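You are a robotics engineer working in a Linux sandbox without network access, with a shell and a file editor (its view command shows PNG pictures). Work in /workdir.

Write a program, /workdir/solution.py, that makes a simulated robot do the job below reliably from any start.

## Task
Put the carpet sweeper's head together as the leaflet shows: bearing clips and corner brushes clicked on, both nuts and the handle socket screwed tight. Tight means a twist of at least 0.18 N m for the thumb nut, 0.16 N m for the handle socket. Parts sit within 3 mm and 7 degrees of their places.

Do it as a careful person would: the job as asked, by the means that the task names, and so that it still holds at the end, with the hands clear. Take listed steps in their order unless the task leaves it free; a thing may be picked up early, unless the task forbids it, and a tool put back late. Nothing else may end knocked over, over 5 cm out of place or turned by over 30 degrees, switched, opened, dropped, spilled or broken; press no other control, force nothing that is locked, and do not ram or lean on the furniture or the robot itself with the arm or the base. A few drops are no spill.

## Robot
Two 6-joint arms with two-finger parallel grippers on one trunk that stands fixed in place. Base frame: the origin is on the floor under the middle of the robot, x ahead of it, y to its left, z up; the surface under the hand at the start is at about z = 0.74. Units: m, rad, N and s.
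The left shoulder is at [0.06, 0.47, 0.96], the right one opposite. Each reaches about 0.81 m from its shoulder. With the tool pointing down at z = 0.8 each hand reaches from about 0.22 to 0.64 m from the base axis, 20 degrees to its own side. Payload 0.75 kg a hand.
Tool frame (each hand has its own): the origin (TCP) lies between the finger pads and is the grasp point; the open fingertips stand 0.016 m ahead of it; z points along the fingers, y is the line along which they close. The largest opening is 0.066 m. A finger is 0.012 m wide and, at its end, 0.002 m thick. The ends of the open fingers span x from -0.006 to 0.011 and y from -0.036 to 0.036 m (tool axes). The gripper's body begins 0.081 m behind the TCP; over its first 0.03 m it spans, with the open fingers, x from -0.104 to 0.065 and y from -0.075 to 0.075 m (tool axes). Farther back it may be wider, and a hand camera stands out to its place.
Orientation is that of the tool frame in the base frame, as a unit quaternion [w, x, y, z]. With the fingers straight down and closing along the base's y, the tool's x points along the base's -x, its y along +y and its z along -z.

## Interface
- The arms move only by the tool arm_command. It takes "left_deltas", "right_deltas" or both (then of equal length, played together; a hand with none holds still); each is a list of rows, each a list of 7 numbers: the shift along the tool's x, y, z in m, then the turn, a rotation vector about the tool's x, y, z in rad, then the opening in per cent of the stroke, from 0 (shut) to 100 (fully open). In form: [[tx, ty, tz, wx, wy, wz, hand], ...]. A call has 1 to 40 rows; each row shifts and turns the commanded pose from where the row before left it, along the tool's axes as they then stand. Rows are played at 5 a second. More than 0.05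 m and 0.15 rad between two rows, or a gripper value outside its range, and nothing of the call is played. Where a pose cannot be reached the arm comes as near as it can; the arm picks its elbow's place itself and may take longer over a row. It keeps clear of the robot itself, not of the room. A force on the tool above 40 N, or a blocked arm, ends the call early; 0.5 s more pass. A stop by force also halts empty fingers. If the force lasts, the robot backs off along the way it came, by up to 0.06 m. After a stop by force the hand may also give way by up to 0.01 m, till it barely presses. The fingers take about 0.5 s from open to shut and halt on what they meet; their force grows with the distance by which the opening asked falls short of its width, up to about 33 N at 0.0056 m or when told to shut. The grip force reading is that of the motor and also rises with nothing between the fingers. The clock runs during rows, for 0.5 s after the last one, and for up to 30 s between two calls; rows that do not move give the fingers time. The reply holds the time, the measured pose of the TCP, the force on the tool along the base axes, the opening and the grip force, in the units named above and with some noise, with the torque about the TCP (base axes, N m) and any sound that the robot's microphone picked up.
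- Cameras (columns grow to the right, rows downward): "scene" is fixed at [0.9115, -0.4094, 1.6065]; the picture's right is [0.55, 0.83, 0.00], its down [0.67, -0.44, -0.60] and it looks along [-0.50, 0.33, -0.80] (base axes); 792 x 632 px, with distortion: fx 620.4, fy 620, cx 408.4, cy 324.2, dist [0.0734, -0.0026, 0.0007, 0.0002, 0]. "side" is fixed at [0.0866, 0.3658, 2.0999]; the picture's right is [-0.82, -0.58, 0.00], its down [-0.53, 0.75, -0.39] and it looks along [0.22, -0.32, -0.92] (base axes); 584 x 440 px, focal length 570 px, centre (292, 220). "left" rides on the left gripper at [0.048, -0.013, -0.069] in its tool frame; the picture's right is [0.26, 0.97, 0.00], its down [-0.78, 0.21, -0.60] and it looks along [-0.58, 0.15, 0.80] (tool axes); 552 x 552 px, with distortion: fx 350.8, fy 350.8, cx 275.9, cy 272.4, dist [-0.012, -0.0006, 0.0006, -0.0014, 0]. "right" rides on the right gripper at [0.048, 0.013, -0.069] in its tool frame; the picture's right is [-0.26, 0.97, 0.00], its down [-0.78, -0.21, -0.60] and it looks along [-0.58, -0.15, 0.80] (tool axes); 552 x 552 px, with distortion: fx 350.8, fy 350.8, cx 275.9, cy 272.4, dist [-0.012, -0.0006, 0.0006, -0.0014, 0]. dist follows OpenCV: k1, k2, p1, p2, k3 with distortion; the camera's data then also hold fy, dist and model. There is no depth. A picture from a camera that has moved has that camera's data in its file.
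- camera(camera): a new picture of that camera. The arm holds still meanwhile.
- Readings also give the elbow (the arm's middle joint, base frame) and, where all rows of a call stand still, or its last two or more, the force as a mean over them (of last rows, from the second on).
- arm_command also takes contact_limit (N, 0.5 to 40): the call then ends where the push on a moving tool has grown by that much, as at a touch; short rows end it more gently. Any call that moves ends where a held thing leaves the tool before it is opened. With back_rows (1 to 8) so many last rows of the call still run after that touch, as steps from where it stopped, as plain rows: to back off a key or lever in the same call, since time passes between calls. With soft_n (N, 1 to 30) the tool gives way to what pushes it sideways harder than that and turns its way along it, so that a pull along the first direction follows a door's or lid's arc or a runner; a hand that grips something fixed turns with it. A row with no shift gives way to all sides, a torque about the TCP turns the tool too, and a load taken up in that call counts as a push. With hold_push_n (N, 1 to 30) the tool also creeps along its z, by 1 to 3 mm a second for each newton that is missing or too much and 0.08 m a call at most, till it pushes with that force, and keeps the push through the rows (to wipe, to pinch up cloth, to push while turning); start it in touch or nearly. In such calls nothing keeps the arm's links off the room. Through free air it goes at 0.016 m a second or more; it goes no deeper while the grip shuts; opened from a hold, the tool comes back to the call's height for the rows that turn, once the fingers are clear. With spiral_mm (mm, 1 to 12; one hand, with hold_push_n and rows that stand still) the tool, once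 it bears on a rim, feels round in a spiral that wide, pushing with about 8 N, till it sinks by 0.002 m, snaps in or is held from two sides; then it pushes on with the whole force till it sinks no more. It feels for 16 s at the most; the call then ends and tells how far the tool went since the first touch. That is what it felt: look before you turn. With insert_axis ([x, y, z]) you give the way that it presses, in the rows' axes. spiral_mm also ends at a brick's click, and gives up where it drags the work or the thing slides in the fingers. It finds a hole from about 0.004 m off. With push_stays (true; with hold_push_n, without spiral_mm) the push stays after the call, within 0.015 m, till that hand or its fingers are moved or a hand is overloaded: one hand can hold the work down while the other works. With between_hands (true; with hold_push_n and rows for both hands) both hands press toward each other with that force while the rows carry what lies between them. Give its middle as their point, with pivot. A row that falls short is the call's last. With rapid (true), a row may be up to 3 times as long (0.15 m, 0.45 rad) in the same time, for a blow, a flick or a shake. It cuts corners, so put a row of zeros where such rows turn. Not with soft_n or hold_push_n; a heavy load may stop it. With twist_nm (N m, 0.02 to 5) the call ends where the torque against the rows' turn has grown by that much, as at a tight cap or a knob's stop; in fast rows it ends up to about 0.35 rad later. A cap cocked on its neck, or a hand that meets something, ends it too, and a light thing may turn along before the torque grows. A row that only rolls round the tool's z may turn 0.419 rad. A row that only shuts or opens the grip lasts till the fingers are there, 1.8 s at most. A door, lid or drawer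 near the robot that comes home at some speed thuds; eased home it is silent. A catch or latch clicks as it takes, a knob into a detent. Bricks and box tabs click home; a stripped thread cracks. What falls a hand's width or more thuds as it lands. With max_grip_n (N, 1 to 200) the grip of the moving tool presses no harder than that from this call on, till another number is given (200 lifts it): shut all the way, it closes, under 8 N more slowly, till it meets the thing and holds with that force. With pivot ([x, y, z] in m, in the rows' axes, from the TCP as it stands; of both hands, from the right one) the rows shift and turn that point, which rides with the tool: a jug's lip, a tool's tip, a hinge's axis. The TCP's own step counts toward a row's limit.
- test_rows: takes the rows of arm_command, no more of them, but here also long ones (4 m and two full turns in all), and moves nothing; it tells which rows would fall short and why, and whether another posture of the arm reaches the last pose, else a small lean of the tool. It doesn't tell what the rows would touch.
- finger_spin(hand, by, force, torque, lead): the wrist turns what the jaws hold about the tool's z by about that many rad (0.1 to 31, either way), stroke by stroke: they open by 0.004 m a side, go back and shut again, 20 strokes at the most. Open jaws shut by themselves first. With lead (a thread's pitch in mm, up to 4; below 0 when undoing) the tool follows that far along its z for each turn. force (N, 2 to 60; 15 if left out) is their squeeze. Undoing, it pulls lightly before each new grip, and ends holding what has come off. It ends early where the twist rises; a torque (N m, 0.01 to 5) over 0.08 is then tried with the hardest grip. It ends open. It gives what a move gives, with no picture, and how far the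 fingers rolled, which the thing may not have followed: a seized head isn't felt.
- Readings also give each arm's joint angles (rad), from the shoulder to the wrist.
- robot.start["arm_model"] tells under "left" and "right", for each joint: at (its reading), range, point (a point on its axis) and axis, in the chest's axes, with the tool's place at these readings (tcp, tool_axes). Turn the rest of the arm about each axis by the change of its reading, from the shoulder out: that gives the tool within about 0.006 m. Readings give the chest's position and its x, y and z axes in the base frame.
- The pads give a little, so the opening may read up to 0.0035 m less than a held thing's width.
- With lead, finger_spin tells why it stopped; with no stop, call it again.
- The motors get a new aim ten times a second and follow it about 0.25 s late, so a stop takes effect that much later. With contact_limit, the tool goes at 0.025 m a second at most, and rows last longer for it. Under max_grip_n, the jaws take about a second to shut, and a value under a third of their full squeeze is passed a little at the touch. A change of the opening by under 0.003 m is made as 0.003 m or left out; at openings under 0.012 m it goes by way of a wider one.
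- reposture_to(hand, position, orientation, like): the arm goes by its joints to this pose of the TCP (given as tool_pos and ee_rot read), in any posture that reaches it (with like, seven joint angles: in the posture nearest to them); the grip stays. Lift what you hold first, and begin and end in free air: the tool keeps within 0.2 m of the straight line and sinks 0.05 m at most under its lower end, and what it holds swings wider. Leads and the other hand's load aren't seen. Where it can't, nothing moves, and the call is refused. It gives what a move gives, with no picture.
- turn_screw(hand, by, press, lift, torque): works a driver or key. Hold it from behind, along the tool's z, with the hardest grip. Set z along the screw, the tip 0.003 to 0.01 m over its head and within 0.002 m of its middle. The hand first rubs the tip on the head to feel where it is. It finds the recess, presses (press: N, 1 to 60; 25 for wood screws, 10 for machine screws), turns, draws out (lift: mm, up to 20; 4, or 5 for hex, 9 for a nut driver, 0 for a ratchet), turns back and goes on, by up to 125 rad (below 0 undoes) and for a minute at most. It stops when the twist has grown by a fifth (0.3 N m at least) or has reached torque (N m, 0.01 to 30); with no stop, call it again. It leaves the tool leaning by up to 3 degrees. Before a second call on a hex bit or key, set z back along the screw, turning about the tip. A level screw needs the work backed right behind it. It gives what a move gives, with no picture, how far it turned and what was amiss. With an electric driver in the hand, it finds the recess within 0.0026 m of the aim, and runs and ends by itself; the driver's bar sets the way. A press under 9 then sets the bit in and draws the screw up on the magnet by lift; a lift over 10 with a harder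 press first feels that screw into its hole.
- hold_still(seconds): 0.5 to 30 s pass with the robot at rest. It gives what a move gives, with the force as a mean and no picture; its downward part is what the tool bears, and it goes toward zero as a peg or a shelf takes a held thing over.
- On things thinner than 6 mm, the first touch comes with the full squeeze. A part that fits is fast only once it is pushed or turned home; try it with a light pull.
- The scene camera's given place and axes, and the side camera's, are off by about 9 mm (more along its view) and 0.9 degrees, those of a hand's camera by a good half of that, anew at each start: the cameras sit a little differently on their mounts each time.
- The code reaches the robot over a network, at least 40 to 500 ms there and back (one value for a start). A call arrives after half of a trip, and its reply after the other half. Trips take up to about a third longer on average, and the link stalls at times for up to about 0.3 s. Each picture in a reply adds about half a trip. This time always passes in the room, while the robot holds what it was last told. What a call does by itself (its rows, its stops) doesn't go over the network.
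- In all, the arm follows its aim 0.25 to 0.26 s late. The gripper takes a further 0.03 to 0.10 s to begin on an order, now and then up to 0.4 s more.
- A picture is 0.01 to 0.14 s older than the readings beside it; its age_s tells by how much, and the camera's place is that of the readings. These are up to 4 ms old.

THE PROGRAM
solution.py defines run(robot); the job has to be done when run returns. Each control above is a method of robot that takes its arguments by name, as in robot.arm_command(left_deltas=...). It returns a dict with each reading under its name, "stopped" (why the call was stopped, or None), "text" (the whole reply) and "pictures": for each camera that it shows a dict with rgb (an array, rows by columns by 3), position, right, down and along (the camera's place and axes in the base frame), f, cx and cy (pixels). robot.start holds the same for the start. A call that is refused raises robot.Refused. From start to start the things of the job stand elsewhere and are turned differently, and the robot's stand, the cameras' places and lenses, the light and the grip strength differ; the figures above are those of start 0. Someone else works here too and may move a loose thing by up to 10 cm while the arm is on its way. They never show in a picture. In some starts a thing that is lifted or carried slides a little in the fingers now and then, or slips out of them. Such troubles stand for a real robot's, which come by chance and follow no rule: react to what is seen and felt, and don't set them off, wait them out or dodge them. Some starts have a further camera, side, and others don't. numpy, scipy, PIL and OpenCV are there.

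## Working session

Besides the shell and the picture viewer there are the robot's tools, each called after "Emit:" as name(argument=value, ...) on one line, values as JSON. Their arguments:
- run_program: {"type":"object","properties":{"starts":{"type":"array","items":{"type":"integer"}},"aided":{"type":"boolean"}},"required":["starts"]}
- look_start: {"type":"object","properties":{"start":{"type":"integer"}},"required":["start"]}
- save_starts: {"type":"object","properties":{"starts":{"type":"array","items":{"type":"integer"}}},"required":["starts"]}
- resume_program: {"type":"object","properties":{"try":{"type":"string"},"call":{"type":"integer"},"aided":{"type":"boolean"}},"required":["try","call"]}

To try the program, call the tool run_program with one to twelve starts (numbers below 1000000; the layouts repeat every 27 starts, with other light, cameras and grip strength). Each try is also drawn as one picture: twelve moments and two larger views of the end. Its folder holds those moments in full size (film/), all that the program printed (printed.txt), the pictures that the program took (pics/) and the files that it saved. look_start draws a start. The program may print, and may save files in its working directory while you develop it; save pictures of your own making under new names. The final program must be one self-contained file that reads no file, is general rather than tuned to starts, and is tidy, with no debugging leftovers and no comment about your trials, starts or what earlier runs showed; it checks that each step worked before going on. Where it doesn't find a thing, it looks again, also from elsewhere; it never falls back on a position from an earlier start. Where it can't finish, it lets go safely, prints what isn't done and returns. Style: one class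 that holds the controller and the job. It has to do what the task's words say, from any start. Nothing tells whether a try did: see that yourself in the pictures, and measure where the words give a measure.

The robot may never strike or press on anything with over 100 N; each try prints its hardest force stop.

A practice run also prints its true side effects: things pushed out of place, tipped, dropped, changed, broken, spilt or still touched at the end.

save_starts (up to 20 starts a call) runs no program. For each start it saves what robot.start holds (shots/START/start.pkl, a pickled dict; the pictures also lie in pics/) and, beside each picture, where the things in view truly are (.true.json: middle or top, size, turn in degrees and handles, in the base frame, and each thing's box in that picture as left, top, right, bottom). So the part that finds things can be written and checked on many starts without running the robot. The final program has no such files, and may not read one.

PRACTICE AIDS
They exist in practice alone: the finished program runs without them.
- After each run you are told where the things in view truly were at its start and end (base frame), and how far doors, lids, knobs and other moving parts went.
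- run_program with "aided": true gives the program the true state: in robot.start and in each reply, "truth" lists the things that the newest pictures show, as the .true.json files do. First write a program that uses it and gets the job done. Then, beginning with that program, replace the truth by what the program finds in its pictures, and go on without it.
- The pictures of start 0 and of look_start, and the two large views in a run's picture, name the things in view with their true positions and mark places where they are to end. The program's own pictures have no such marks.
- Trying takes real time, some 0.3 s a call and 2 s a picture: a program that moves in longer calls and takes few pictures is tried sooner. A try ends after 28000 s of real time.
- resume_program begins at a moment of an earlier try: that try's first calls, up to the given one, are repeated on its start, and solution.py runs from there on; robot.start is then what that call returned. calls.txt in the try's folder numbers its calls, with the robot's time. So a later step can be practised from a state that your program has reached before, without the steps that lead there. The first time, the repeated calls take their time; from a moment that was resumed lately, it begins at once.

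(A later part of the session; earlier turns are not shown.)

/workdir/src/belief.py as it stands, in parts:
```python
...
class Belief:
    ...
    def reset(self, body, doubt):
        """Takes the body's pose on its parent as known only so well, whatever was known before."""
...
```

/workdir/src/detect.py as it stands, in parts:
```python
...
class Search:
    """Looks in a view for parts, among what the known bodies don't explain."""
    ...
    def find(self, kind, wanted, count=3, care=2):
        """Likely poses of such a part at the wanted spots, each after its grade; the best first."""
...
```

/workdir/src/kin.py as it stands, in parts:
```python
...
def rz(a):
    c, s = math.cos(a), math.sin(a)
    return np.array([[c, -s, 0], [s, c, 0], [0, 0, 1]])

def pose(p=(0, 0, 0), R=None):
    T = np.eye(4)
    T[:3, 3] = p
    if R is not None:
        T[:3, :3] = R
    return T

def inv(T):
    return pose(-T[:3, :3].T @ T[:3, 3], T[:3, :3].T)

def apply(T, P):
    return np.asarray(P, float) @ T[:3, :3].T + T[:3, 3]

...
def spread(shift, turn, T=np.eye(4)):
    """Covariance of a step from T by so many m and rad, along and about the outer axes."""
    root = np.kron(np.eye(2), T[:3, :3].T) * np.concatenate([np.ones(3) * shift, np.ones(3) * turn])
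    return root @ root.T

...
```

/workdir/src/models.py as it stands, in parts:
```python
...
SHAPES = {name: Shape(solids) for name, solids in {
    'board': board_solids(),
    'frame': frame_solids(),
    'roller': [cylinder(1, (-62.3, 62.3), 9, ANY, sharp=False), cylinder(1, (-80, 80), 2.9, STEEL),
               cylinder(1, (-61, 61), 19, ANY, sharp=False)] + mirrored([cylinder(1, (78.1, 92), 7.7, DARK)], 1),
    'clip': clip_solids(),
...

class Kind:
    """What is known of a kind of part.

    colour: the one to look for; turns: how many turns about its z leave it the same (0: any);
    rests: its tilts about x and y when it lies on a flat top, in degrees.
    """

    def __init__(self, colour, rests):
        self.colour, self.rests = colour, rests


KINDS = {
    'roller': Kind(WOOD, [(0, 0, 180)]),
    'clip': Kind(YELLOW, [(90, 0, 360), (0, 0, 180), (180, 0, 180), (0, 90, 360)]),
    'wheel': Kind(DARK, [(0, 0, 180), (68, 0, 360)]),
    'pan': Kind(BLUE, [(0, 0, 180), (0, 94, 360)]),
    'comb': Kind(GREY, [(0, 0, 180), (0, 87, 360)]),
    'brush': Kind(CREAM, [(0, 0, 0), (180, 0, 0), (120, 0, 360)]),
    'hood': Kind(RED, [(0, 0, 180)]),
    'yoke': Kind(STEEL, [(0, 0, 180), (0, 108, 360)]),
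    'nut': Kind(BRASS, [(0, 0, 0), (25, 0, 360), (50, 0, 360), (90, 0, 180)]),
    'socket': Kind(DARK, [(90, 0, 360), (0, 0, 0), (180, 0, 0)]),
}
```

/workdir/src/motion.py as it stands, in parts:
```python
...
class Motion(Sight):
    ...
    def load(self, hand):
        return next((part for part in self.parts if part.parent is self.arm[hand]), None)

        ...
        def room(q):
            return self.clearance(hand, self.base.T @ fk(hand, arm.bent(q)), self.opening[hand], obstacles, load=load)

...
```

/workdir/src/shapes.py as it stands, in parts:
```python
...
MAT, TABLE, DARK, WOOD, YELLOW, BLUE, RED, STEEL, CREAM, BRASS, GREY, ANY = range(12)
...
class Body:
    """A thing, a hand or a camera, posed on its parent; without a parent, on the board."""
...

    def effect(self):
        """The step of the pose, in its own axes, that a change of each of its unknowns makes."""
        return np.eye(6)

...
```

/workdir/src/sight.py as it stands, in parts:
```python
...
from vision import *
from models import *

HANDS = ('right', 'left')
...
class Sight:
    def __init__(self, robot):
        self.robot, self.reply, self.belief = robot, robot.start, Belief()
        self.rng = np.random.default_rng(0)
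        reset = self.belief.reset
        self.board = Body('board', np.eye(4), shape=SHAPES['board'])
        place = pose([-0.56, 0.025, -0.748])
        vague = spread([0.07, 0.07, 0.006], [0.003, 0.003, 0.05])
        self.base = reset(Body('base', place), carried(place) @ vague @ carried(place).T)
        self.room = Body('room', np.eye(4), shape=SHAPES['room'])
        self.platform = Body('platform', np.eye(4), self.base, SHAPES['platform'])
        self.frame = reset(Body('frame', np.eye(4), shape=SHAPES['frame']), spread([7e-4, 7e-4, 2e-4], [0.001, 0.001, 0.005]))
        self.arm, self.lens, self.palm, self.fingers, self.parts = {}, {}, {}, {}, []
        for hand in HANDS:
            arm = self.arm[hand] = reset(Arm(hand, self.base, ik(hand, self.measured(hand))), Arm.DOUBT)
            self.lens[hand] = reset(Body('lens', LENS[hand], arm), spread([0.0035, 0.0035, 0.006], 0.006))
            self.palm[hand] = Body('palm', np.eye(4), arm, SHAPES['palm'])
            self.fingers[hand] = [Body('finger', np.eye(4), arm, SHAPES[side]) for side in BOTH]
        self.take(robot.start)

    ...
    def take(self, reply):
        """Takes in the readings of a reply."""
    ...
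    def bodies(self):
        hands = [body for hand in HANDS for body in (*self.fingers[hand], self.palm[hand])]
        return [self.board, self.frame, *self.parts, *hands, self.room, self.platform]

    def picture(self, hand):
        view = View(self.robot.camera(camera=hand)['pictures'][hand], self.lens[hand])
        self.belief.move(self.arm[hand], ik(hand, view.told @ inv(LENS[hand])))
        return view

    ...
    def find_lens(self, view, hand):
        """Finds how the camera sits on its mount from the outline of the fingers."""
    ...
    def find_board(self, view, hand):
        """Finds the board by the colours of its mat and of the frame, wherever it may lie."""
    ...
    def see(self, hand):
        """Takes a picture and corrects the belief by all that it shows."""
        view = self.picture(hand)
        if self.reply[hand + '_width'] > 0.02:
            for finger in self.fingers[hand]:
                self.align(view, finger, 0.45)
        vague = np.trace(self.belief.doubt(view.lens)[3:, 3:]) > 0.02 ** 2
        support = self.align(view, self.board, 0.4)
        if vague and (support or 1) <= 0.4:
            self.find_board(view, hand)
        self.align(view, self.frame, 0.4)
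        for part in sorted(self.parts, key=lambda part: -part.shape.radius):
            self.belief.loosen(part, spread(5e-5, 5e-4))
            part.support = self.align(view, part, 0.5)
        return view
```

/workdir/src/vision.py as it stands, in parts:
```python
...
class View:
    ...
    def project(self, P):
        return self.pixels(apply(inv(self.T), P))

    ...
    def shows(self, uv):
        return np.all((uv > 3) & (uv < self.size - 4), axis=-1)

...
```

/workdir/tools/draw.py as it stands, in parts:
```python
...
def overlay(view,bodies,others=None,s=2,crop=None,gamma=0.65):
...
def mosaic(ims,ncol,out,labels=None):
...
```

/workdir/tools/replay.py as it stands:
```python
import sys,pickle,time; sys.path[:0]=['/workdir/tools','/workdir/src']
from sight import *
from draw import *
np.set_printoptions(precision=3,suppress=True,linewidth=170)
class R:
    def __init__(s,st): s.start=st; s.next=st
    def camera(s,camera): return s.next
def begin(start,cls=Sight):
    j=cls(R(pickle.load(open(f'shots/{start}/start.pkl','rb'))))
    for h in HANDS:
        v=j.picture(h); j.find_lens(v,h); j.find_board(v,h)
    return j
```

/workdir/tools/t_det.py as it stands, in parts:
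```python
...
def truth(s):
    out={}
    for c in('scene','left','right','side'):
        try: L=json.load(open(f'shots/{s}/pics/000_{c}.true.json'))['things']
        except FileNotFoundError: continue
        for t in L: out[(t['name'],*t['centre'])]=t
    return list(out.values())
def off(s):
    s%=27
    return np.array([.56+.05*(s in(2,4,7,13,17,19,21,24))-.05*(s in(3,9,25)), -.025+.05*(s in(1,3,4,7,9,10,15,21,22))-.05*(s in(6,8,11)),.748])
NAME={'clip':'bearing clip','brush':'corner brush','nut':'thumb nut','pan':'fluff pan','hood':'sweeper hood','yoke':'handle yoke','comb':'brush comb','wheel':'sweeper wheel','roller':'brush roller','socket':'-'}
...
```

Emit:
run_program(starts=[0,1,2,5,6,8,13,20], aided=true)

```text
start 0: the program ran to its end; ended at 48 s after 24 calls; force stops 0; side effects: none; picture: runs/015_start0/film.png
truly, at the start (base frame, m): brush roller middle [0.62, -0.335, 0.773], turned 0.0 degrees; sweeper wheel middle [0.529, -0.245, 0.773], turned 0.0 degrees; sweeper wheel middle [0.529, -0.303, 0.773], turned 0.0 degrees; fluff pan middle [0.422, 0.353, 0.771], turned -74.0 degrees; brush comb middle [0.415, 0.135, 0.771], turned -90.0 degrees; sweeper wheel middle [0.529, -0.361, 0.773], turned 0.0 degrees; sweeper wheel middle [0.529, -0.419, 0.773], turned 0.0 degrees; fluff pan middle [0.352, 0.315, 0.771], turned -90.0 degrees; brush comb middle [0.355, 0.135, 0.771], turned -90.0 degrees; sweeper hood middle [0.57, 0.275, 0.772], turned -90.0 degrees; handle yoke middle [0.415, -0.085, 0.775], turned 0.0 degrees; bearing clip middle [0.4, -0.324, 0.752], turned -68.0 degrees; corner brush middle [0.381, -0.243, 0.759], turned -104.0 degrees; thumb nut middle [0.314, 0.085, 0.752], turned 154.0 degrees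; bearing clip middle [0.453, -0.189, 0.752], turned 113.0 degrees; corner brush middle [0.392, -0.46, 0.759], turned 90.0 degrees
truly, at the end (base frame, m): brush roller middle [0.62, -0.335, 0.773], turned 0.0 degrees; sweeper wheel middle [0.529, -0.245, 0.773], turned 0.0 degrees; sweeper wheel middle [0.529, -0.303, 0.773], turned 0.0 degrees; fluff pan middle [0.422, 0.353, 0.771], turned -74.0 degrees; brush comb middle [0.415, 0.135, 0.771], turned -90.0 degrees; sweeper wheel middle [0.529, -0.361, 0.773], turned 0.0 degrees; sweeper wheel middle [0.529, -0.419, 0.773], turned 0.0 degrees; fluff pan middle [0.352, 0.315, 0.771], turned -90.0 degrees; brush comb middle [0.355, 0.135, 0.771], turned -90.0 degrees; sweeper hood middle [0.57, 0.275, 0.772], turned -90.0 degrees; handle yoke middle [0.415, -0.085, 0.775], turned 0.0 degrees; bearing clip middle [0.4, -0.324, 0.752], turned -68.0 degrees; corner brush middle [0.381, -0.243, 0.759], turned -104.0 degrees; thumb nut middle [0.314, 0.085, 0.752], turned 154.0 degrees; bearing clip middle [0.453, -0.189, 0.752], turned 113.0 degrees; corner brush middle [0.392, -0.46, 0.759], turned 90.0 degrees

start 1: the program ran to its end; ended at 49 s after 24 calls; force stops 0; side effects: none; picture: runs/015_start1/film.png
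truly, at the start (base frame, m): brush roller middle [0.62, -0.285, 0.773], turned 0.0 degrees; sweeper wheel middle [0.529, -0.195, 0.773], turned 0.0 degrees; sweeper wheel middle [0.529, -0.253, 0.773], turned 0.0 degrees; fluff pan middle [0.36, 0.315, 0.771], turned -180.0 degrees; brush comb middle [0.415, 0.185, 0.771], turned -90.0 degrees; sweeper wheel middle [0.529, -0.311, 0.773], turned 0.0 degrees; sweeper wheel middle [0.529, -0.369, 0.773], turned 0.0 degrees; fluff pan middle [0.363, 0.452, 0.771], turned 97.0 degrees; brush comb middle [0.355, 0.185, 0.771], turned -90.0 degrees; sweeper hood middle [0.57, 0.325, 0.772], turned -90.0 degrees; handle yoke middle [0.415, -0.035, 0.775], turned 0.0 degrees; bearing clip middle [0.672, -0.258, 0.752], turned 76.0 degrees; corner brush middle [0.31, -0.235, 0.756], turned -77.0 degrees; thumb nut middle [0.438, 0.088, 0.755], turned 11.0 degrees; bearing clip middle [0.438, -0.209, 0.752], turned 159.0 degrees; corner brush middle [0.455, -0.349, 0.759], turned 84.0 degrees
truly, at the end (base frame, m): brush roller middle [0.62, -0.285, 0.773], turned 0.0 degrees; sweeper wheel middle [0.529, -0.195, 0.773], turned 0.0 degrees; sweeper wheel middle [0.529, -0.253, 0.773], turned 0.0 degrees; fluff pan middle [0.36, 0.315, 0.771], turned -180.0 degrees; brush comb middle [0.415, 0.185, 0.771], turned -90.0 degrees; sweeper wheel middle [0.529, -0.311, 0.773], turned 0.0 degrees; sweeper wheel middle [0.529, -0.369, 0.773], turned 0.0 degrees; fluff pan middle [0.363, 0.452, 0.771], turned 97.0 degrees; brush comb middle [0.355, 0.185, 0.771], turned -90.0 degrees; sweeper hood middle [0.57, 0.325, 0.772], turned -90.0 degrees; handle yoke middle [0.415, -0.035, 0.775], turned 0.0 degrees; bearing clip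 middle [0.672, -0.258, 0.752], turned 76.0 degrees; corner brush middle [0.31, -0.235, 0.756], turned -77.0 degrees; thumb nut middle [0.438, 0.088, 0.755], turned 11.0 degrees; bearing clip middle [0.438, -0.209, 0.752], turned 159.0 degrees; corner brush middle [0.455, -0.349, 0.759], turned 84.0 degrees

start 2: the program ran to its end; ended at 44 s after 23 calls; force stops 0; side effects: none; picture: runs/015_start2/film.png
truly, at the start (base frame, m): brush roller middle [0.67, -0.335, 0.773], turned 0.0 degrees; sweeper wheel middle [0.579, -0.245, 0.773], turned 0.0 degrees; sweeper wheel middle [0.579, -0.303, 0.773], turned 0.0 degrees; fluff pan middle [0.472, 0.315, 0.771], turned -90.0 degrees; brush comb middle [0.465, 0.135, 0.771], turned -90.0 degrees; sweeper wheel middle [0.579, -0.361, 0.773], turned 0.0 degrees; sweeper wheel middle [0.579, -0.419, 0.773], turned 0.0 degrees; fluff pan middle [0.356, 0.354, 0.768], turned -95.0 degrees; brush comb middle [0.405, 0.135, 0.771], turned -90.0 degrees; sweeper hood middle [0.62, 0.275, 0.772], turned -90.0 degrees; handle yoke middle [0.465, -0.085, 0.775], turned 0.0 degrees; bearing clip middle [0.49, -0.255, 0.762], turned -90.0 degrees; corner brush middle [0.457, -0.387, 0.759], turned 38.0 degrees; thumb nut middle [0.363, -0.063, 0.751], turned 83.0 degrees; bearing clip middle [0.471, -0.228, 0.752], turned 77.0 degrees; corner brush middle [0.417, -0.46, 0.759], turned 13.0 degrees
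truly, at the end (base frame, m): brush roller middle [0.67, -0.335, 0.773], turned 0.0 degrees; sweeper wheel middle [0.579, -0.245, 0.773], turned 0.0 degrees; sweeper wheel middle [0.579, -0.303, 0.773], turned 0.0 degrees; fluff pan middle [0.472, 0.315, 0.771], turned -90.0 degrees; brush comb middle [0.465, 0.135, 0.771], turned -90.0 degrees; sweeper wheel middle [0.579, -0.361, 0.773], turned 0.0 degrees; sweeper wheel middle [0.579, -0.419, 0.773], turned 0.0 degrees; fluff pan middle [0.356, 0.354, 0.768], turned -95.0 degrees; brush comb middle [0.405, 0.135, 0.771], turned -90.0 degrees; sweeper hood middle [0.62, 0.275, 0.772], turned -90.0 degrees; handle yoke middle [0.465, -0.085, 0.775], turned 0.0 degrees; bearing clip middle [0.49, -0.255, 0.762], turned -90.0 degrees; corner brush middle [0.457, -0.387, 0.759], turned 38.0 degrees; thumb nut middle [0.363, -0.063, 0.751], turned 83.0 degrees; bearing clip middle [0.471, -0.228, 0.752], turned 77.0 degrees; corner brush middle [0.417, -0.46, 0.759], turned 13.0 degrees

start 5: the program ran to its end; ended at 50 s after 24 calls; force stops 0; side effects: none; picture: runs/015_start5/film.png
truly, at the start (base frame, m): brush roller middle [0.62, -0.335, 0.773], turned 0.0 degrees; sweeper wheel middle [0.529, -0.245, 0.773], turned 0.0 degrees; sweeper wheel middle [0.529, -0.303, 0.773], turned 0.0 degrees; fluff pan middle [0.309, 0.149, 0.769], turned -92.0 degrees; brush comb middle [0.415, 0.135, 0.771], turned -90.0 degrees; sweeper wheel middle [0.529, -0.361, 0.773], turned 0.0 degrees; sweeper wheel middle [0.529, -0.419, 0.773], turned 0.0 degrees; fluff pan middle [0.352, 0.315, 0.771], turned -90.0 degrees; brush comb middle [0.355, 0.135, 0.771], turned -90.0 degrees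; sweeper hood middle [0.587, 0.321, 0.772], turned -174.0 degrees; handle yoke middle [0.415, -0.085, 0.775], turned 0.0 degrees; bearing clip middle [0.409, -0.209, 0.752], turned 33.0 degrees; corner brush middle [0.362, -0.227, 0.759], turned -111.0 degrees; thumb nut middle [0.424, 0.035, 0.755], turned -90.0 degrees; bearing clip middle [0.59, -0.216, 0.752], turned -69.0 degrees; corner brush middle [0.336, -0.15, 0.759], turned -157.0 degrees
truly, at the end (base frame, m): brush roller middle [0.62, -0.335, 0.773], turned 0.0 degrees; sweeper wheel middle [0.529, -0.245, 0.773], turned 0.0 degrees; sweeper wheel middle [0.529, -0.303, 0.773], turned 0.0 degrees; fluff pan middle [0.309, 0.149, 0.769], turned -92.0 degrees; brush comb middle [0.415, 0.135, 0.771], turned -90.0 degrees; sweeper wheel middle [0.529, -0.361, 0.773], turned 0.0 degrees; sweeper wheel middle [0.529, -0.419, 0.773], turned 0.0 degrees; fluff pan middle [0.352, 0.315, 0.771], turned -90.0 degrees; brush comb middle [0.355, 0.135, 0.771], turned -90.0 degrees; sweeper hood middle [0.587, 0.321, 0.772], turned -174.0 degrees; handle yoke middle [0.415, -0.085, 0.775], turned 0.0 degrees; bearing clip middle [0.409, -0.209, 0.752], turned 33.0 degrees; corner brush middle [0.362, -0.227, 0.759], turned -111.0 degrees; thumb nut middle [0.424, 0.035, 0.755], turned -90.0 degrees; bearing clip middle [0.59, -0.216, 0.752], turned -69.0 degrees; corner brush middle [0.336, -0.15, 0.759], turned -157.0 degrees

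start 6: the program ran to its end; ended at 51 s after 24 calls; force stops 0; side effects: none; picture: runs/015_start6/film.png
truly, at the start (base frame, m): brush roller middle [0.62, -0.385, 0.773], turned 0.0 degrees; sweeper wheel middle [0.53, -0.295, 0.773], turned 0.0 degrees; sweeper wheel middle [0.53, -0.353, 0.773], turned 0.0 degrees; fluff pan middle [0.422, 0.265, 0.771], turned -90.0 degrees; brush comb middle [0.415, 0.085, 0.771], turned -90.0 degrees; sweeper wheel middle [0.53, -0.411, 0.773], turned 0.0 degrees; sweeper wheel middle [0.53, -0.469, 0.773], turned 0.0 degrees; fluff pan middle [0.352, 0.265, 0.771], turned -90.0 degrees; brush comb middle [0.355, 0.085, 0.771], turned -90.0 degrees; sweeper hood middle [0.57, 0.225, 0.772], turned -90.0 degrees; handle yoke middle [0.415, -0.135, 0.775], turned 0.0 degrees; bearing clip middle [0.531, -0.245, 0.752], turned -123.0 degrees; corner brush middle [0.348, -0.297, 0.759], turned 4.0 degrees; thumb nut middle [0.311, -0.005, 0.749], turned -16.0 degrees; bearing clip middle [0.403, -0.258, 0.752], turned 137.0 degrees; corner brush middle [0.311, -0.418, 0.756], turned -120.0 degrees
truly, at the end (base frame, m): brush roller middle [0.62, -0.385, 0.773], turned 0.0 degrees; sweeper wheel middle [0.53, -0.295, 0.773], turned 0.0 degrees; sweeper wheel middle [0.53, -0.353, 0.773], turned 0.0 degrees; fluff pan middle [0.422, 0.265, 0.771], turned -90.0 degrees; brush comb middle [0.415, 0.085, 0.771], turned -90.0 degrees; sweeper wheel middle [0.53, -0.411, 0.773], turned 0.0 degrees; sweeper wheel middle [0.53, -0.469, 0.773], turned 0.0 degrees; fluff pan middle [0.352, 0.265, 0.771], turned -90.0 degrees; brush comb middle [0.355, 0.085, 0.771], turned -90.0 degrees; sweeper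 hood middle [0.57, 0.225, 0.772], turned -90.0 degrees; handle yoke middle [0.415, -0.135, 0.775], turned 0.0 degrees; bearing clip middle [0.531, -0.245, 0.752], turned -123.0 degrees; corner brush middle [0.348, -0.297, 0.759], turned 4.0 degrees; thumb nut middle [0.311, -0.005, 0.749], turned -16.0 degrees; bearing clip middle [0.403, -0.258, 0.752], turned 137.0 degrees; corner brush middle [0.311, -0.418, 0.756], turned -120.0 degrees

start 8: the program ran to its end; ended at 35 s after 23 calls; force stops 0; side effects: none; picture: runs/015_start8/film.png
truly, at the start (base frame, m): brush roller middle [0.62, -0.385, 0.773], turned 0.0 degrees; sweeper wheel middle [0.529, -0.295, 0.773], turned 0.0 degrees; sweeper wheel middle [0.529, -0.353, 0.773], turned 0.0 degrees; fluff pan middle [0.422, 0.265, 0.771], turned -90.0 degrees; brush comb middle [0.415, 0.085, 0.771], turned -90.0 degrees; sweeper wheel middle [0.529, -0.411, 0.773], turned 0.0 degrees; sweeper wheel middle [0.529, -0.469, 0.773], turned 0.0 degrees; fluff pan middle [0.362, 0.279, 0.771], turned 92.0 degrees; brush comb middle [0.355, 0.085, 0.771], turned -90.0 degrees; sweeper hood middle [0.57, 0.225, 0.772], turned -90.0 degrees; handle yoke middle [0.415, -0.135, 0.775], turned 0.0 degrees; bearing clip middle [0.463, -0.272, 0.752], turned 163.0 degrees; corner brush middle [0.348, -0.296, 0.759], turned -58.0 degrees; thumb nut middle [0.303, 0.245, 0.747], turned -55.0 degrees; bearing clip middle [0.571, -0.245, 0.752], turned 138.0 degrees; corner brush middle [0.442, -0.482, 0.759], turned 142.0 degrees
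truly, at the end (base frame, m): brush roller middle [0.62, -0.385, 0.773], turned 0.0 degrees; sweeper wheel middle [0.529, -0.295, 0.773], turned 0.0 degrees; sweeper wheel middle [0.529, -0.353, 0.773], turned 0.0 degrees; fluff pan middle [0.422, 0.265, 0.771], turned -90.0 degrees; brush comb middle [0.415, 0.085, 0.771], turned -90.0 degrees; sweeper wheel middle [0.529, -0.411, 0.773], turned 0.0 degrees; sweeper wheel middle [0.529, -0.469, 0.773], turned 0.0 degrees; fluff pan middle [0.362, 0.279, 0.771], turned 92.0 degrees; brush comb middle [0.355, 0.085, 0.771], turned -90.0 degrees; sweeper hood middle [0.57, 0.225, 0.772], turned -90.0 degrees; handle yoke middle [0.415, -0.135, 0.775], turned 0.0 degrees; bearing clip middle [0.463, -0.272, 0.752], turned 163.0 degrees; corner brush middle [0.348, -0.296, 0.759], turned -58.0 degrees; thumb nut middle [0.303, 0.245, 0.747], turned -55.0 degrees; bearing clip middle [0.571, -0.245, 0.752], turned 138.0 degrees; corner brush middle [0.442, -0.482, 0.759], turned 142.0 degrees

start 13: the program ran to its end; ended at 44 s after 24 calls; force stops 0; side effects: none; picture: runs/015_start13/film.png
truly, at the start (base frame, m): brush roller middle [0.67, -0.335, 0.773], turned 0.0 degrees; sweeper wheel middle [0.579, -0.245, 0.773], turned 0.0 degrees; sweeper wheel middle [0.579, -0.303, 0.773], turned 0.0 degrees; fluff pan middle [0.47, 0.289, 0.771], turned 79.0 degrees; brush comb middle [0.465, 0.135, 0.771], turned -90.0 degrees; sweeper wheel middle [0.579, -0.361, 0.773], turned 0.0 degrees; sweeper wheel middle [0.579, -0.419, 0.773], turned 0.0 degrees; fluff pan middle [0.381, 0.29, 0.771], turned 106.0 degrees; brush comb middle [0.405, 0.135, 0.771], turned -90.0 degrees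; sweeper hood middle [0.62, 0.275, 0.772], turned -90.0 degrees; handle yoke middle [0.465, -0.085, 0.775], turned 0.0 degrees; bearing clip middle [0.634, -0.219, 0.752], turned -55.0 degrees; corner brush middle [0.415, -0.275, 0.759], turned -90.0 degrees; thumb nut middle [0.363, 0.055, 0.751], turned -56.0 degrees; bearing clip middle [0.491, -0.216, 0.752], turned -74.0 degrees; corner brush middle [0.505, -0.425, 0.759], turned 65.0 degrees
truly, at the end (base frame, m): brush roller middle [0.67, -0.335, 0.773], turned 0.0 degrees; sweeper wheel middle [0.579, -0.245, 0.773], turned 0.0 degrees; sweeper wheel middle [0.579, -0.303, 0.773], turned 0.0 degrees; fluff pan middle [0.47, 0.289, 0.771], turned 79.0 degrees; brush comb middle [0.465, 0.135, 0.771], turned -90.0 degrees; sweeper wheel middle [0.579, -0.361, 0.773], turned 0.0 degrees; sweeper wheel middle [0.579, -0.419, 0.773], turned 0.0 degrees; fluff pan middle [0.381, 0.29, 0.771], turned 106.0 degrees; brush comb middle [0.405, 0.135, 0.771], turned -90.0 degrees; sweeper hood middle [0.62, 0.275, 0.772], turned -90.0 degrees; handle yoke middle [0.465, -0.085, 0.775], turned 0.0 degrees; bearing clip middle [0.634, -0.219, 0.752], turned -55.0 degrees; corner brush middle [0.415, -0.275, 0.759], turned -90.0 degrees; thumb nut middle [0.363, 0.055, 0.751], turned -56.0 degrees; bearing clip middle [0.491, -0.216, 0.752], turned -74.0 degrees; corner brush middle [0.505, -0.425, 0.759], turned 65.0 degrees

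start 20: the program ran to its end; ended at 53 s after 24 calls; force stops 0; side effects: none; picture: runs/015_start20/film.png
truly, at the start (base frame, m): brush roller middle [0.62, -0.335, 0.773], turned 0.0 degrees; sweeper wheel middle [0.53, -0.245, 0.773], turned 0.0 degrees; sweeper wheel middle [0.53, -0.303, 0.773], turned 0.0 degrees; fluff pan middle [0.422, 0.315, 0.771], turned -90.0 degrees; brush comb middle [0.415, 0.135, 0.771], turned -90.0 degrees; sweeper wheel middle [0.53, -0.361, 0.773], turned 0.0 degrees; sweeper wheel middle [0.53, -0.419, 0.773], turned 0.0 degrees; fluff pan middle [0.303, 0.392, 0.768], turned 83.0 degrees; brush comb middle [0.355, 0.135, 0.771], turned -90.0 degrees; sweeper hood middle [0.585, 0.316, 0.772], turned 94.0 degrees; handle yoke middle [0.415, -0.085, 0.775], turned 0.0 degrees; bearing clip middle [0.464, -0.247, 0.752], turned 90.0 degrees; corner brush middle [0.314, -0.343, 0.757], turned -29.0 degrees; thumb nut middle [0.363, 0.031, 0.755], turned 99.0 degrees; bearing clip middle [0.388, -0.33, 0.752], turned -4.0 degrees; corner brush middle [0.373, -0.413, 0.759], turned 87.0 degrees
truly, at the end (base frame, m): brush roller middle [0.62, -0.335, 0.773], turned 0.0 degrees; sweeper wheel middle [0.53, -0.245, 0.773], turned 0.0 degrees; sweeper wheel middle [0.53, -0.303, 0.773], turned 0.0 degrees; fluff pan middle [0.422, 0.315, 0.771], turned -90.0 degrees; brush comb middle [0.415, 0.135, 0.771], turned -90.0 degrees; sweeper wheel middle [0.53, -0.361, 0.773], turned 0.0 degrees; sweeper wheel middle [0.53, -0.419, 0.773], turned 0.0 degrees; fluff pan middle [0.303, 0.392, 0.768], turned 83.0 degrees; brush comb middle [0.355, 0.135, 0.771], turned -90.0 degrees; sweeper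 hood middle [0.585, 0.316, 0.772], turned 94.0 degrees; handle yoke middle [0.415, -0.085, 0.775], turned 0.0 degrees; bearing clip middle [0.464, -0.247, 0.752], turned 90.0 degrees; corner brush middle [0.314, -0.343, 0.757], turned -29.0 degrees; thumb nut middle [0.363, 0.031, 0.755], turned 99.0 degrees; bearing clip middle [0.388, -0.33, 0.752], turned -4.0 degrees; corner brush middle [0.373, -0.413, 0.759], turned 87.0 degrees
```

```bash
cd /workdir; python3 - <<'E'
s=open('src/models.py').read()
a=s.index("class Kind")
s=s[:a]+'''class Kind:
    """What is known of a kind of part.

    colour: the one to look for. rests: how it may lie on a flat top, as its tilts about x and y
    and the turn about the vertical after which it looks the same, in degrees.
    cradles and seats: where such parts wait and where they belong, in mm.
    """

    def __init__(self, colour, rests, seats, cradles=()):
        self.colour, self.rests = colour, rests
        self.seats, self.cradles = ([pose(np.array(p[:3]) / 1000, rz(math.radians(sum(p[3:])))) for p in ps] for ps in (seats, cradles))


KINDS = {
    'roller': Kind(WOOD, [(0, 0, 180)], [(0, 0, 27)], [(60, -310, 25)]),
    'clip': Kind(YELLOW, [(90, 0, 360), (0, 0, 180), (180, 0, 180), (0, 90, 360)], [(0, 71.5, 41.6), (0, -71.5, 41.6)]),
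    'wheel': Kind(DARK, [(0, 0, 180), (68, 0, 360)], [(x, y, 27) for y in (85, -85) for x in (32, -32)],
                  [(-30.5, y, 25) for y in (-220, -278, -336, -394)]),
    'pan': Kind(BLUE, [(0, 0, 180), (0, 94, 360)], [(51.5, 0, 34.6), (-51.5, 0, 34.6)]),
    'comb': Kind(GREY, [(0, 0, 180), (0, 87, 360)], [(26.5, 0, 31.6), (-26.5, 0, 31.6)], [(-145, 160, 22.7), (-205, 160, 22.7)]),
    'brush': Kind(CREAM, [(0, 0, 0), (20, 0, 360), (180, 0, 0), (120, 0, 360)], [(-80, 127, 25.8), (-80, -127, 25.8)]),
    'hood': Kind(RED, [(0, 0, 180)], [(0, 0, 48.5)]),
    'yoke': Kind(STEEL, [(0, 0, 180), (0, 108, 360)], [(0, 0, 90, 90)], [(-145, -60, 27)]),
    'nut': Kind(BRASS, [(0, 0, 0), (25, 0, 360), (50, 0, 360), (90, 0, 180)], [(80, 0, 87.7), (-80, 0, 87.7)]),
    'socket': Kind(DARK, [(90, 0, 360), (0, 0, 0), (180, 0, 0)], [(0, 0, 127.7)]),
}


class Part(Body):
    """A part of the sweeper. It is known while its place is, and done once it sits where it belongs."""

    def __init__(self, kind):
        super().__init__(kind, np.eye(4), shape=SHAPES[kind])
        self.known = self.done = False
        self.support = None
'''
open('src/models.py','w').write(s)
s=open('src/sight.py').read()
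s=s.replace("from models import *","from models import *\nfrom detect import *")
s=s.replace("self.fingers, self.parts = {}, {}, {}, {}, []","self.fingers = {}, {}, {}, {}\n        self.parts = [reset(Part(name), spread(0.1, 1)) for name, kind in KINDS.items() for _ in kind.seats]")
s=s.replace("return [self.board, self.frame, *self.parts, *hands,","return [self.board, self.frame, *(part for part in self.parts if part.known), *hands,")
s=s.replace("""        for part in sorted(self.parts, key=lambda part: -part.shape.radius):
""","""        for part in sorted((part for part in self.parts if part.known), key=lambda part: -part.shape.radius):
""")
s+='''
    def choose(self, pool, lost):
        """Gives each lost part the best of the pool's poses that no other part takes up."""
        chosen = {}
        for grade, kind, T in sorted(pool, key=lambda entry: -entry[0]):
            part = next((part for part in lost if part.kind == kind and part not in chosen), None)
            body = Body(kind, T, shape=SHAPES[kind])
            taken = [other for _, other in chosen.values()] + [other for other in self.parts if other.known]
            if part and grade > 0.75 and not any(body.overlaps(other) for other in taken):
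                chosen[part] = grade, body
        return chosen

    def stock(self, view, pool, lost, anywhere):
        """Adds to the pool where the view may show the lost parts, the large ones first."""
        def wanted(P):
            P = apply(inv(self.room.T), P)
            return (P[..., 0] > -0.3) & (P[..., 0] < (0.4 if anywhere else 0.14)) & (P[..., 1] > -0.66) & (P[..., 1] < (0.66 if anywhere else 0.48))

        for large in (True, False):
            kinds = {part.kind for part in lost if (part.shape.radius > 0.04 or part.kind == 'wheel') == large}
            if kinds:
                found = [body for _, body in self.choose(pool, lost).values() if body.kind not in kinds and not large]
                search = Search(view, self.bodies() + found)
                for kind in sorted(kinds):
                    graded = [search.grade(kind, T) for T in KINDS[kind].cradles if view.shows(view.project(T[:3, 3]))]
                    pool += [(grade + 0.3, kind, T) for grade, T in graded if grade > 0.7]
                    if anywhere or not KINDS[kind].cradles:
                        pool += [(grade, kind, T) for grade, T in search.find(kind, wanted)]
'''
open('src/sight.py','w').write(s)
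s=open('src/shapes.py').read()
s=s.replace('''    def effect(self):''','''    def overlaps(self, other):
        """Whether the two bodies can't both be where they are said to be."""
        M = inv(other.T) @ self.T
        return any(np.all(np.abs(apply(N, a.shape.middle) - b.shape.middle) < (b.shape.high - b.shape.low) / 2 + 0.002)
                   for a, b, N in ((self, other, M), (other, self, inv(M))))

    def effect(self):''')
open('src/shapes.py','w').write(s)
E
cat > tools/t_inv.py <<'E'
from replay import *
from t_det import truth,off,NAME
ims=[];lab=[]
for s in map(int,sys.argv[1:]):
    start,log=pickle.load(open(f'runs/015_start{s}/log.pkl','rb')); j=Sight(R(start)); pool=[]; n=0; t=time.time(); V=[]; tr=truth(s)
    for e in log:
        if e['name']!='camera': j.take(e['r']); continue
        j.robot.next=e['r']; h=e['kw']['camera']; n+=1
        if n<=2: v=j.picture(h); j.find_lens(v,h); j.find_board(v,h)
        elif n<=6:
            v=j.see(h); j.stock(v,pool,j.parts,False); v.lens=Body('l',v.T); V.append(v)
    C=j.choose(pool,j.parts); line=f'{s} t{time.time()-t:.0f} '
    for p in j.parts:
        if p not in C: line+=f' {p.kind} MISSING'; continue
        g,b=C[p]; d=[np.linalg.norm(np.array(x['centre'])-off(s)-b.T[:3,3])*1e3 for x in tr if x['name']==NAME[p.kind]]
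        line+=f' {p.kind[:2]} {g:.2f}/{min(d,default=-1):.0f}'
        if p.kind in('nut','socket','brush','clip'):
            v=min(V,key=lambda v:np.abs(v.project(b.T[:3,3])-[276,240]).max()); u=v.project(b.T[:3,3]); r=p.shape.radius*1250
            try: ims.append(cv2.resize(overlay(v,[b],[],s=80/r,crop=(u[0]-r,u[1]-r,u[0]+r,u[1]+r)),(160,160))); lab.append(f'{s} {p.kind} {g:.2f}')
            except Exception: pass
    print(line)
mosaic(ims,7,'v/a.png',lab)
E
OMP_NUM_THREADS=1 python3 tools/t_inv.py 0 1 2 5 6 8 13 20
```

```text
0 t10  ro 1.20/1 cl 1.33/0 clip MISSING wh 1.70/0 wh 1.67/1 wh 1.67/1 wh 1.57/0 pa 1.68/2 pa 1.58/7 co 1.88/4 co 1.25/1 br 1.03/1 brush MISSING ho 1.65/1 yo 1.67/1 nu 0.94/4 nut MISSING so 1.35/-1
1 t11  ro 1.27/1 cl 1.24/1 cl 1.07/0 wh 1.70/0 wh 1.67/1 wh 1.67/0 wh 1.59/0 pa 1.62/4 pa 1.59/2 co 1.31/3 co 1.29/1 br 1.09/1 brush MISSING ho 1.60/1 yo 1.42/2 nu 1.44/120 nu 1.09/8 so 1.17/-1
2 t11  ro 1.23/1 cl 1.19/1 cl 0.99/1 wh 1.65/1 wh 1.62/0 wh 1.60/1 wh 1.55/1 pa 1.61/2 pa 1.05/8 co 1.89/3 co 1.27/1 br 1.09/1 br 1.05/1 ho 1.60/0 yo 1.46/1 nu 1.17/4 nu 1.14/148 so 1.24/-1
5 t10  ro 1.16/1 cl 1.40/0 cl 1.15/1 wh 1.68/1 wh 1.63/0 wh 1.59/1 wh 1.51/1 pa 1.55/6 pan MISSING co 1.88/4 co 1.18/6 br 1.09/1 br 1.00/1 ho 1.59/1 yo 1.54/2 nu 1.39/153 nut MISSING so 1.33/-1
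6 t9  ro 1.23/1 cl 1.68/1 clip MISSING wh 1.71/1 wh 1.66/1 wh 1.65/1 wh 1.55/1 pa 1.61/2 pa 1.58/9 co 1.86/3 co 1.26/1 br 1.11/1 brush MISSING ho 1.59/1 yo 1.48/1 nu 1.33/4 nu 0.95/268 so 1.27/-1
8 t10  ro 1.20/1 cl 1.59/1 cl 1.25/1 wh 1.58/1 wh 1.55/1 wh 1.51/1 wh 1.50/1 pa 1.70/14 pa 1.56/15 co 1.76/7 co 1.19/9 br 1.07/1 brush MISSING ho 1.64/14 yo 1.30/1 nu 1.08/12 nu 1.03/15 so 1.35/-1
13 t10  ro 1.18/1 cl 1.40/0 cl 1.30/0 wh 1.61/1 wh 1.60/0 wh 1.57/1 wh 1.50/1 pa 1.59/3 pa 1.50/7 co 1.87/3 co 1.25/1 br 1.11/0 br 1.03/1 ho 1.56/1 yo 1.35/1 nu 1.14/100 nu 0.84/4 so 1.17/-1
20 t8  ro 1.25/1 cl 1.46/1 clip MISSING wh 1.70/1 wh 1.68/1 wh 1.62/1 wh 1.61/1 pa 1.65/2 pa 1.05/13 co 1.90/4 co 1.10/1 br 1.07/1 brush MISSING ho 1.51/0 yo 1.53/2 nu 1.10/92 nut MISSING so 1.33/-1
```

View /workdir/v/a.png

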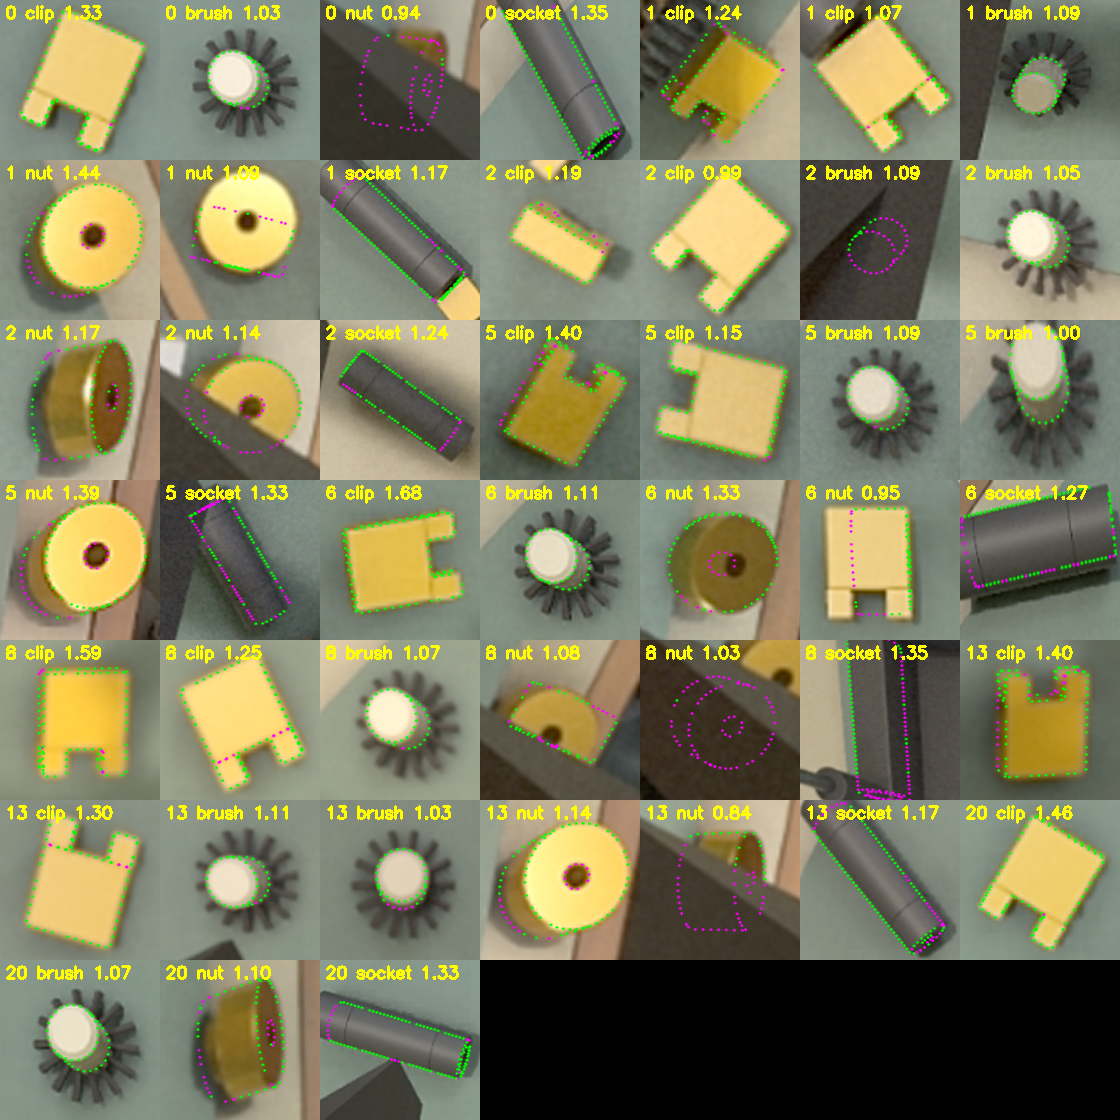

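```bash
cd /workdir; ls; wc -l src/*.py
```

```text
old
pics
runs
shots
solution.py
src
start0
tools
v
   93 src/belief.py
   91 src/detect.py
   71 src/dev.py
    9 src/devlog.py
  121 src/kin.py
  131 src/models.py
  170 src/motion.py
  125 src/shapes.py
  143 src/sight.py
  170 src/vision.py
 1124 total
```

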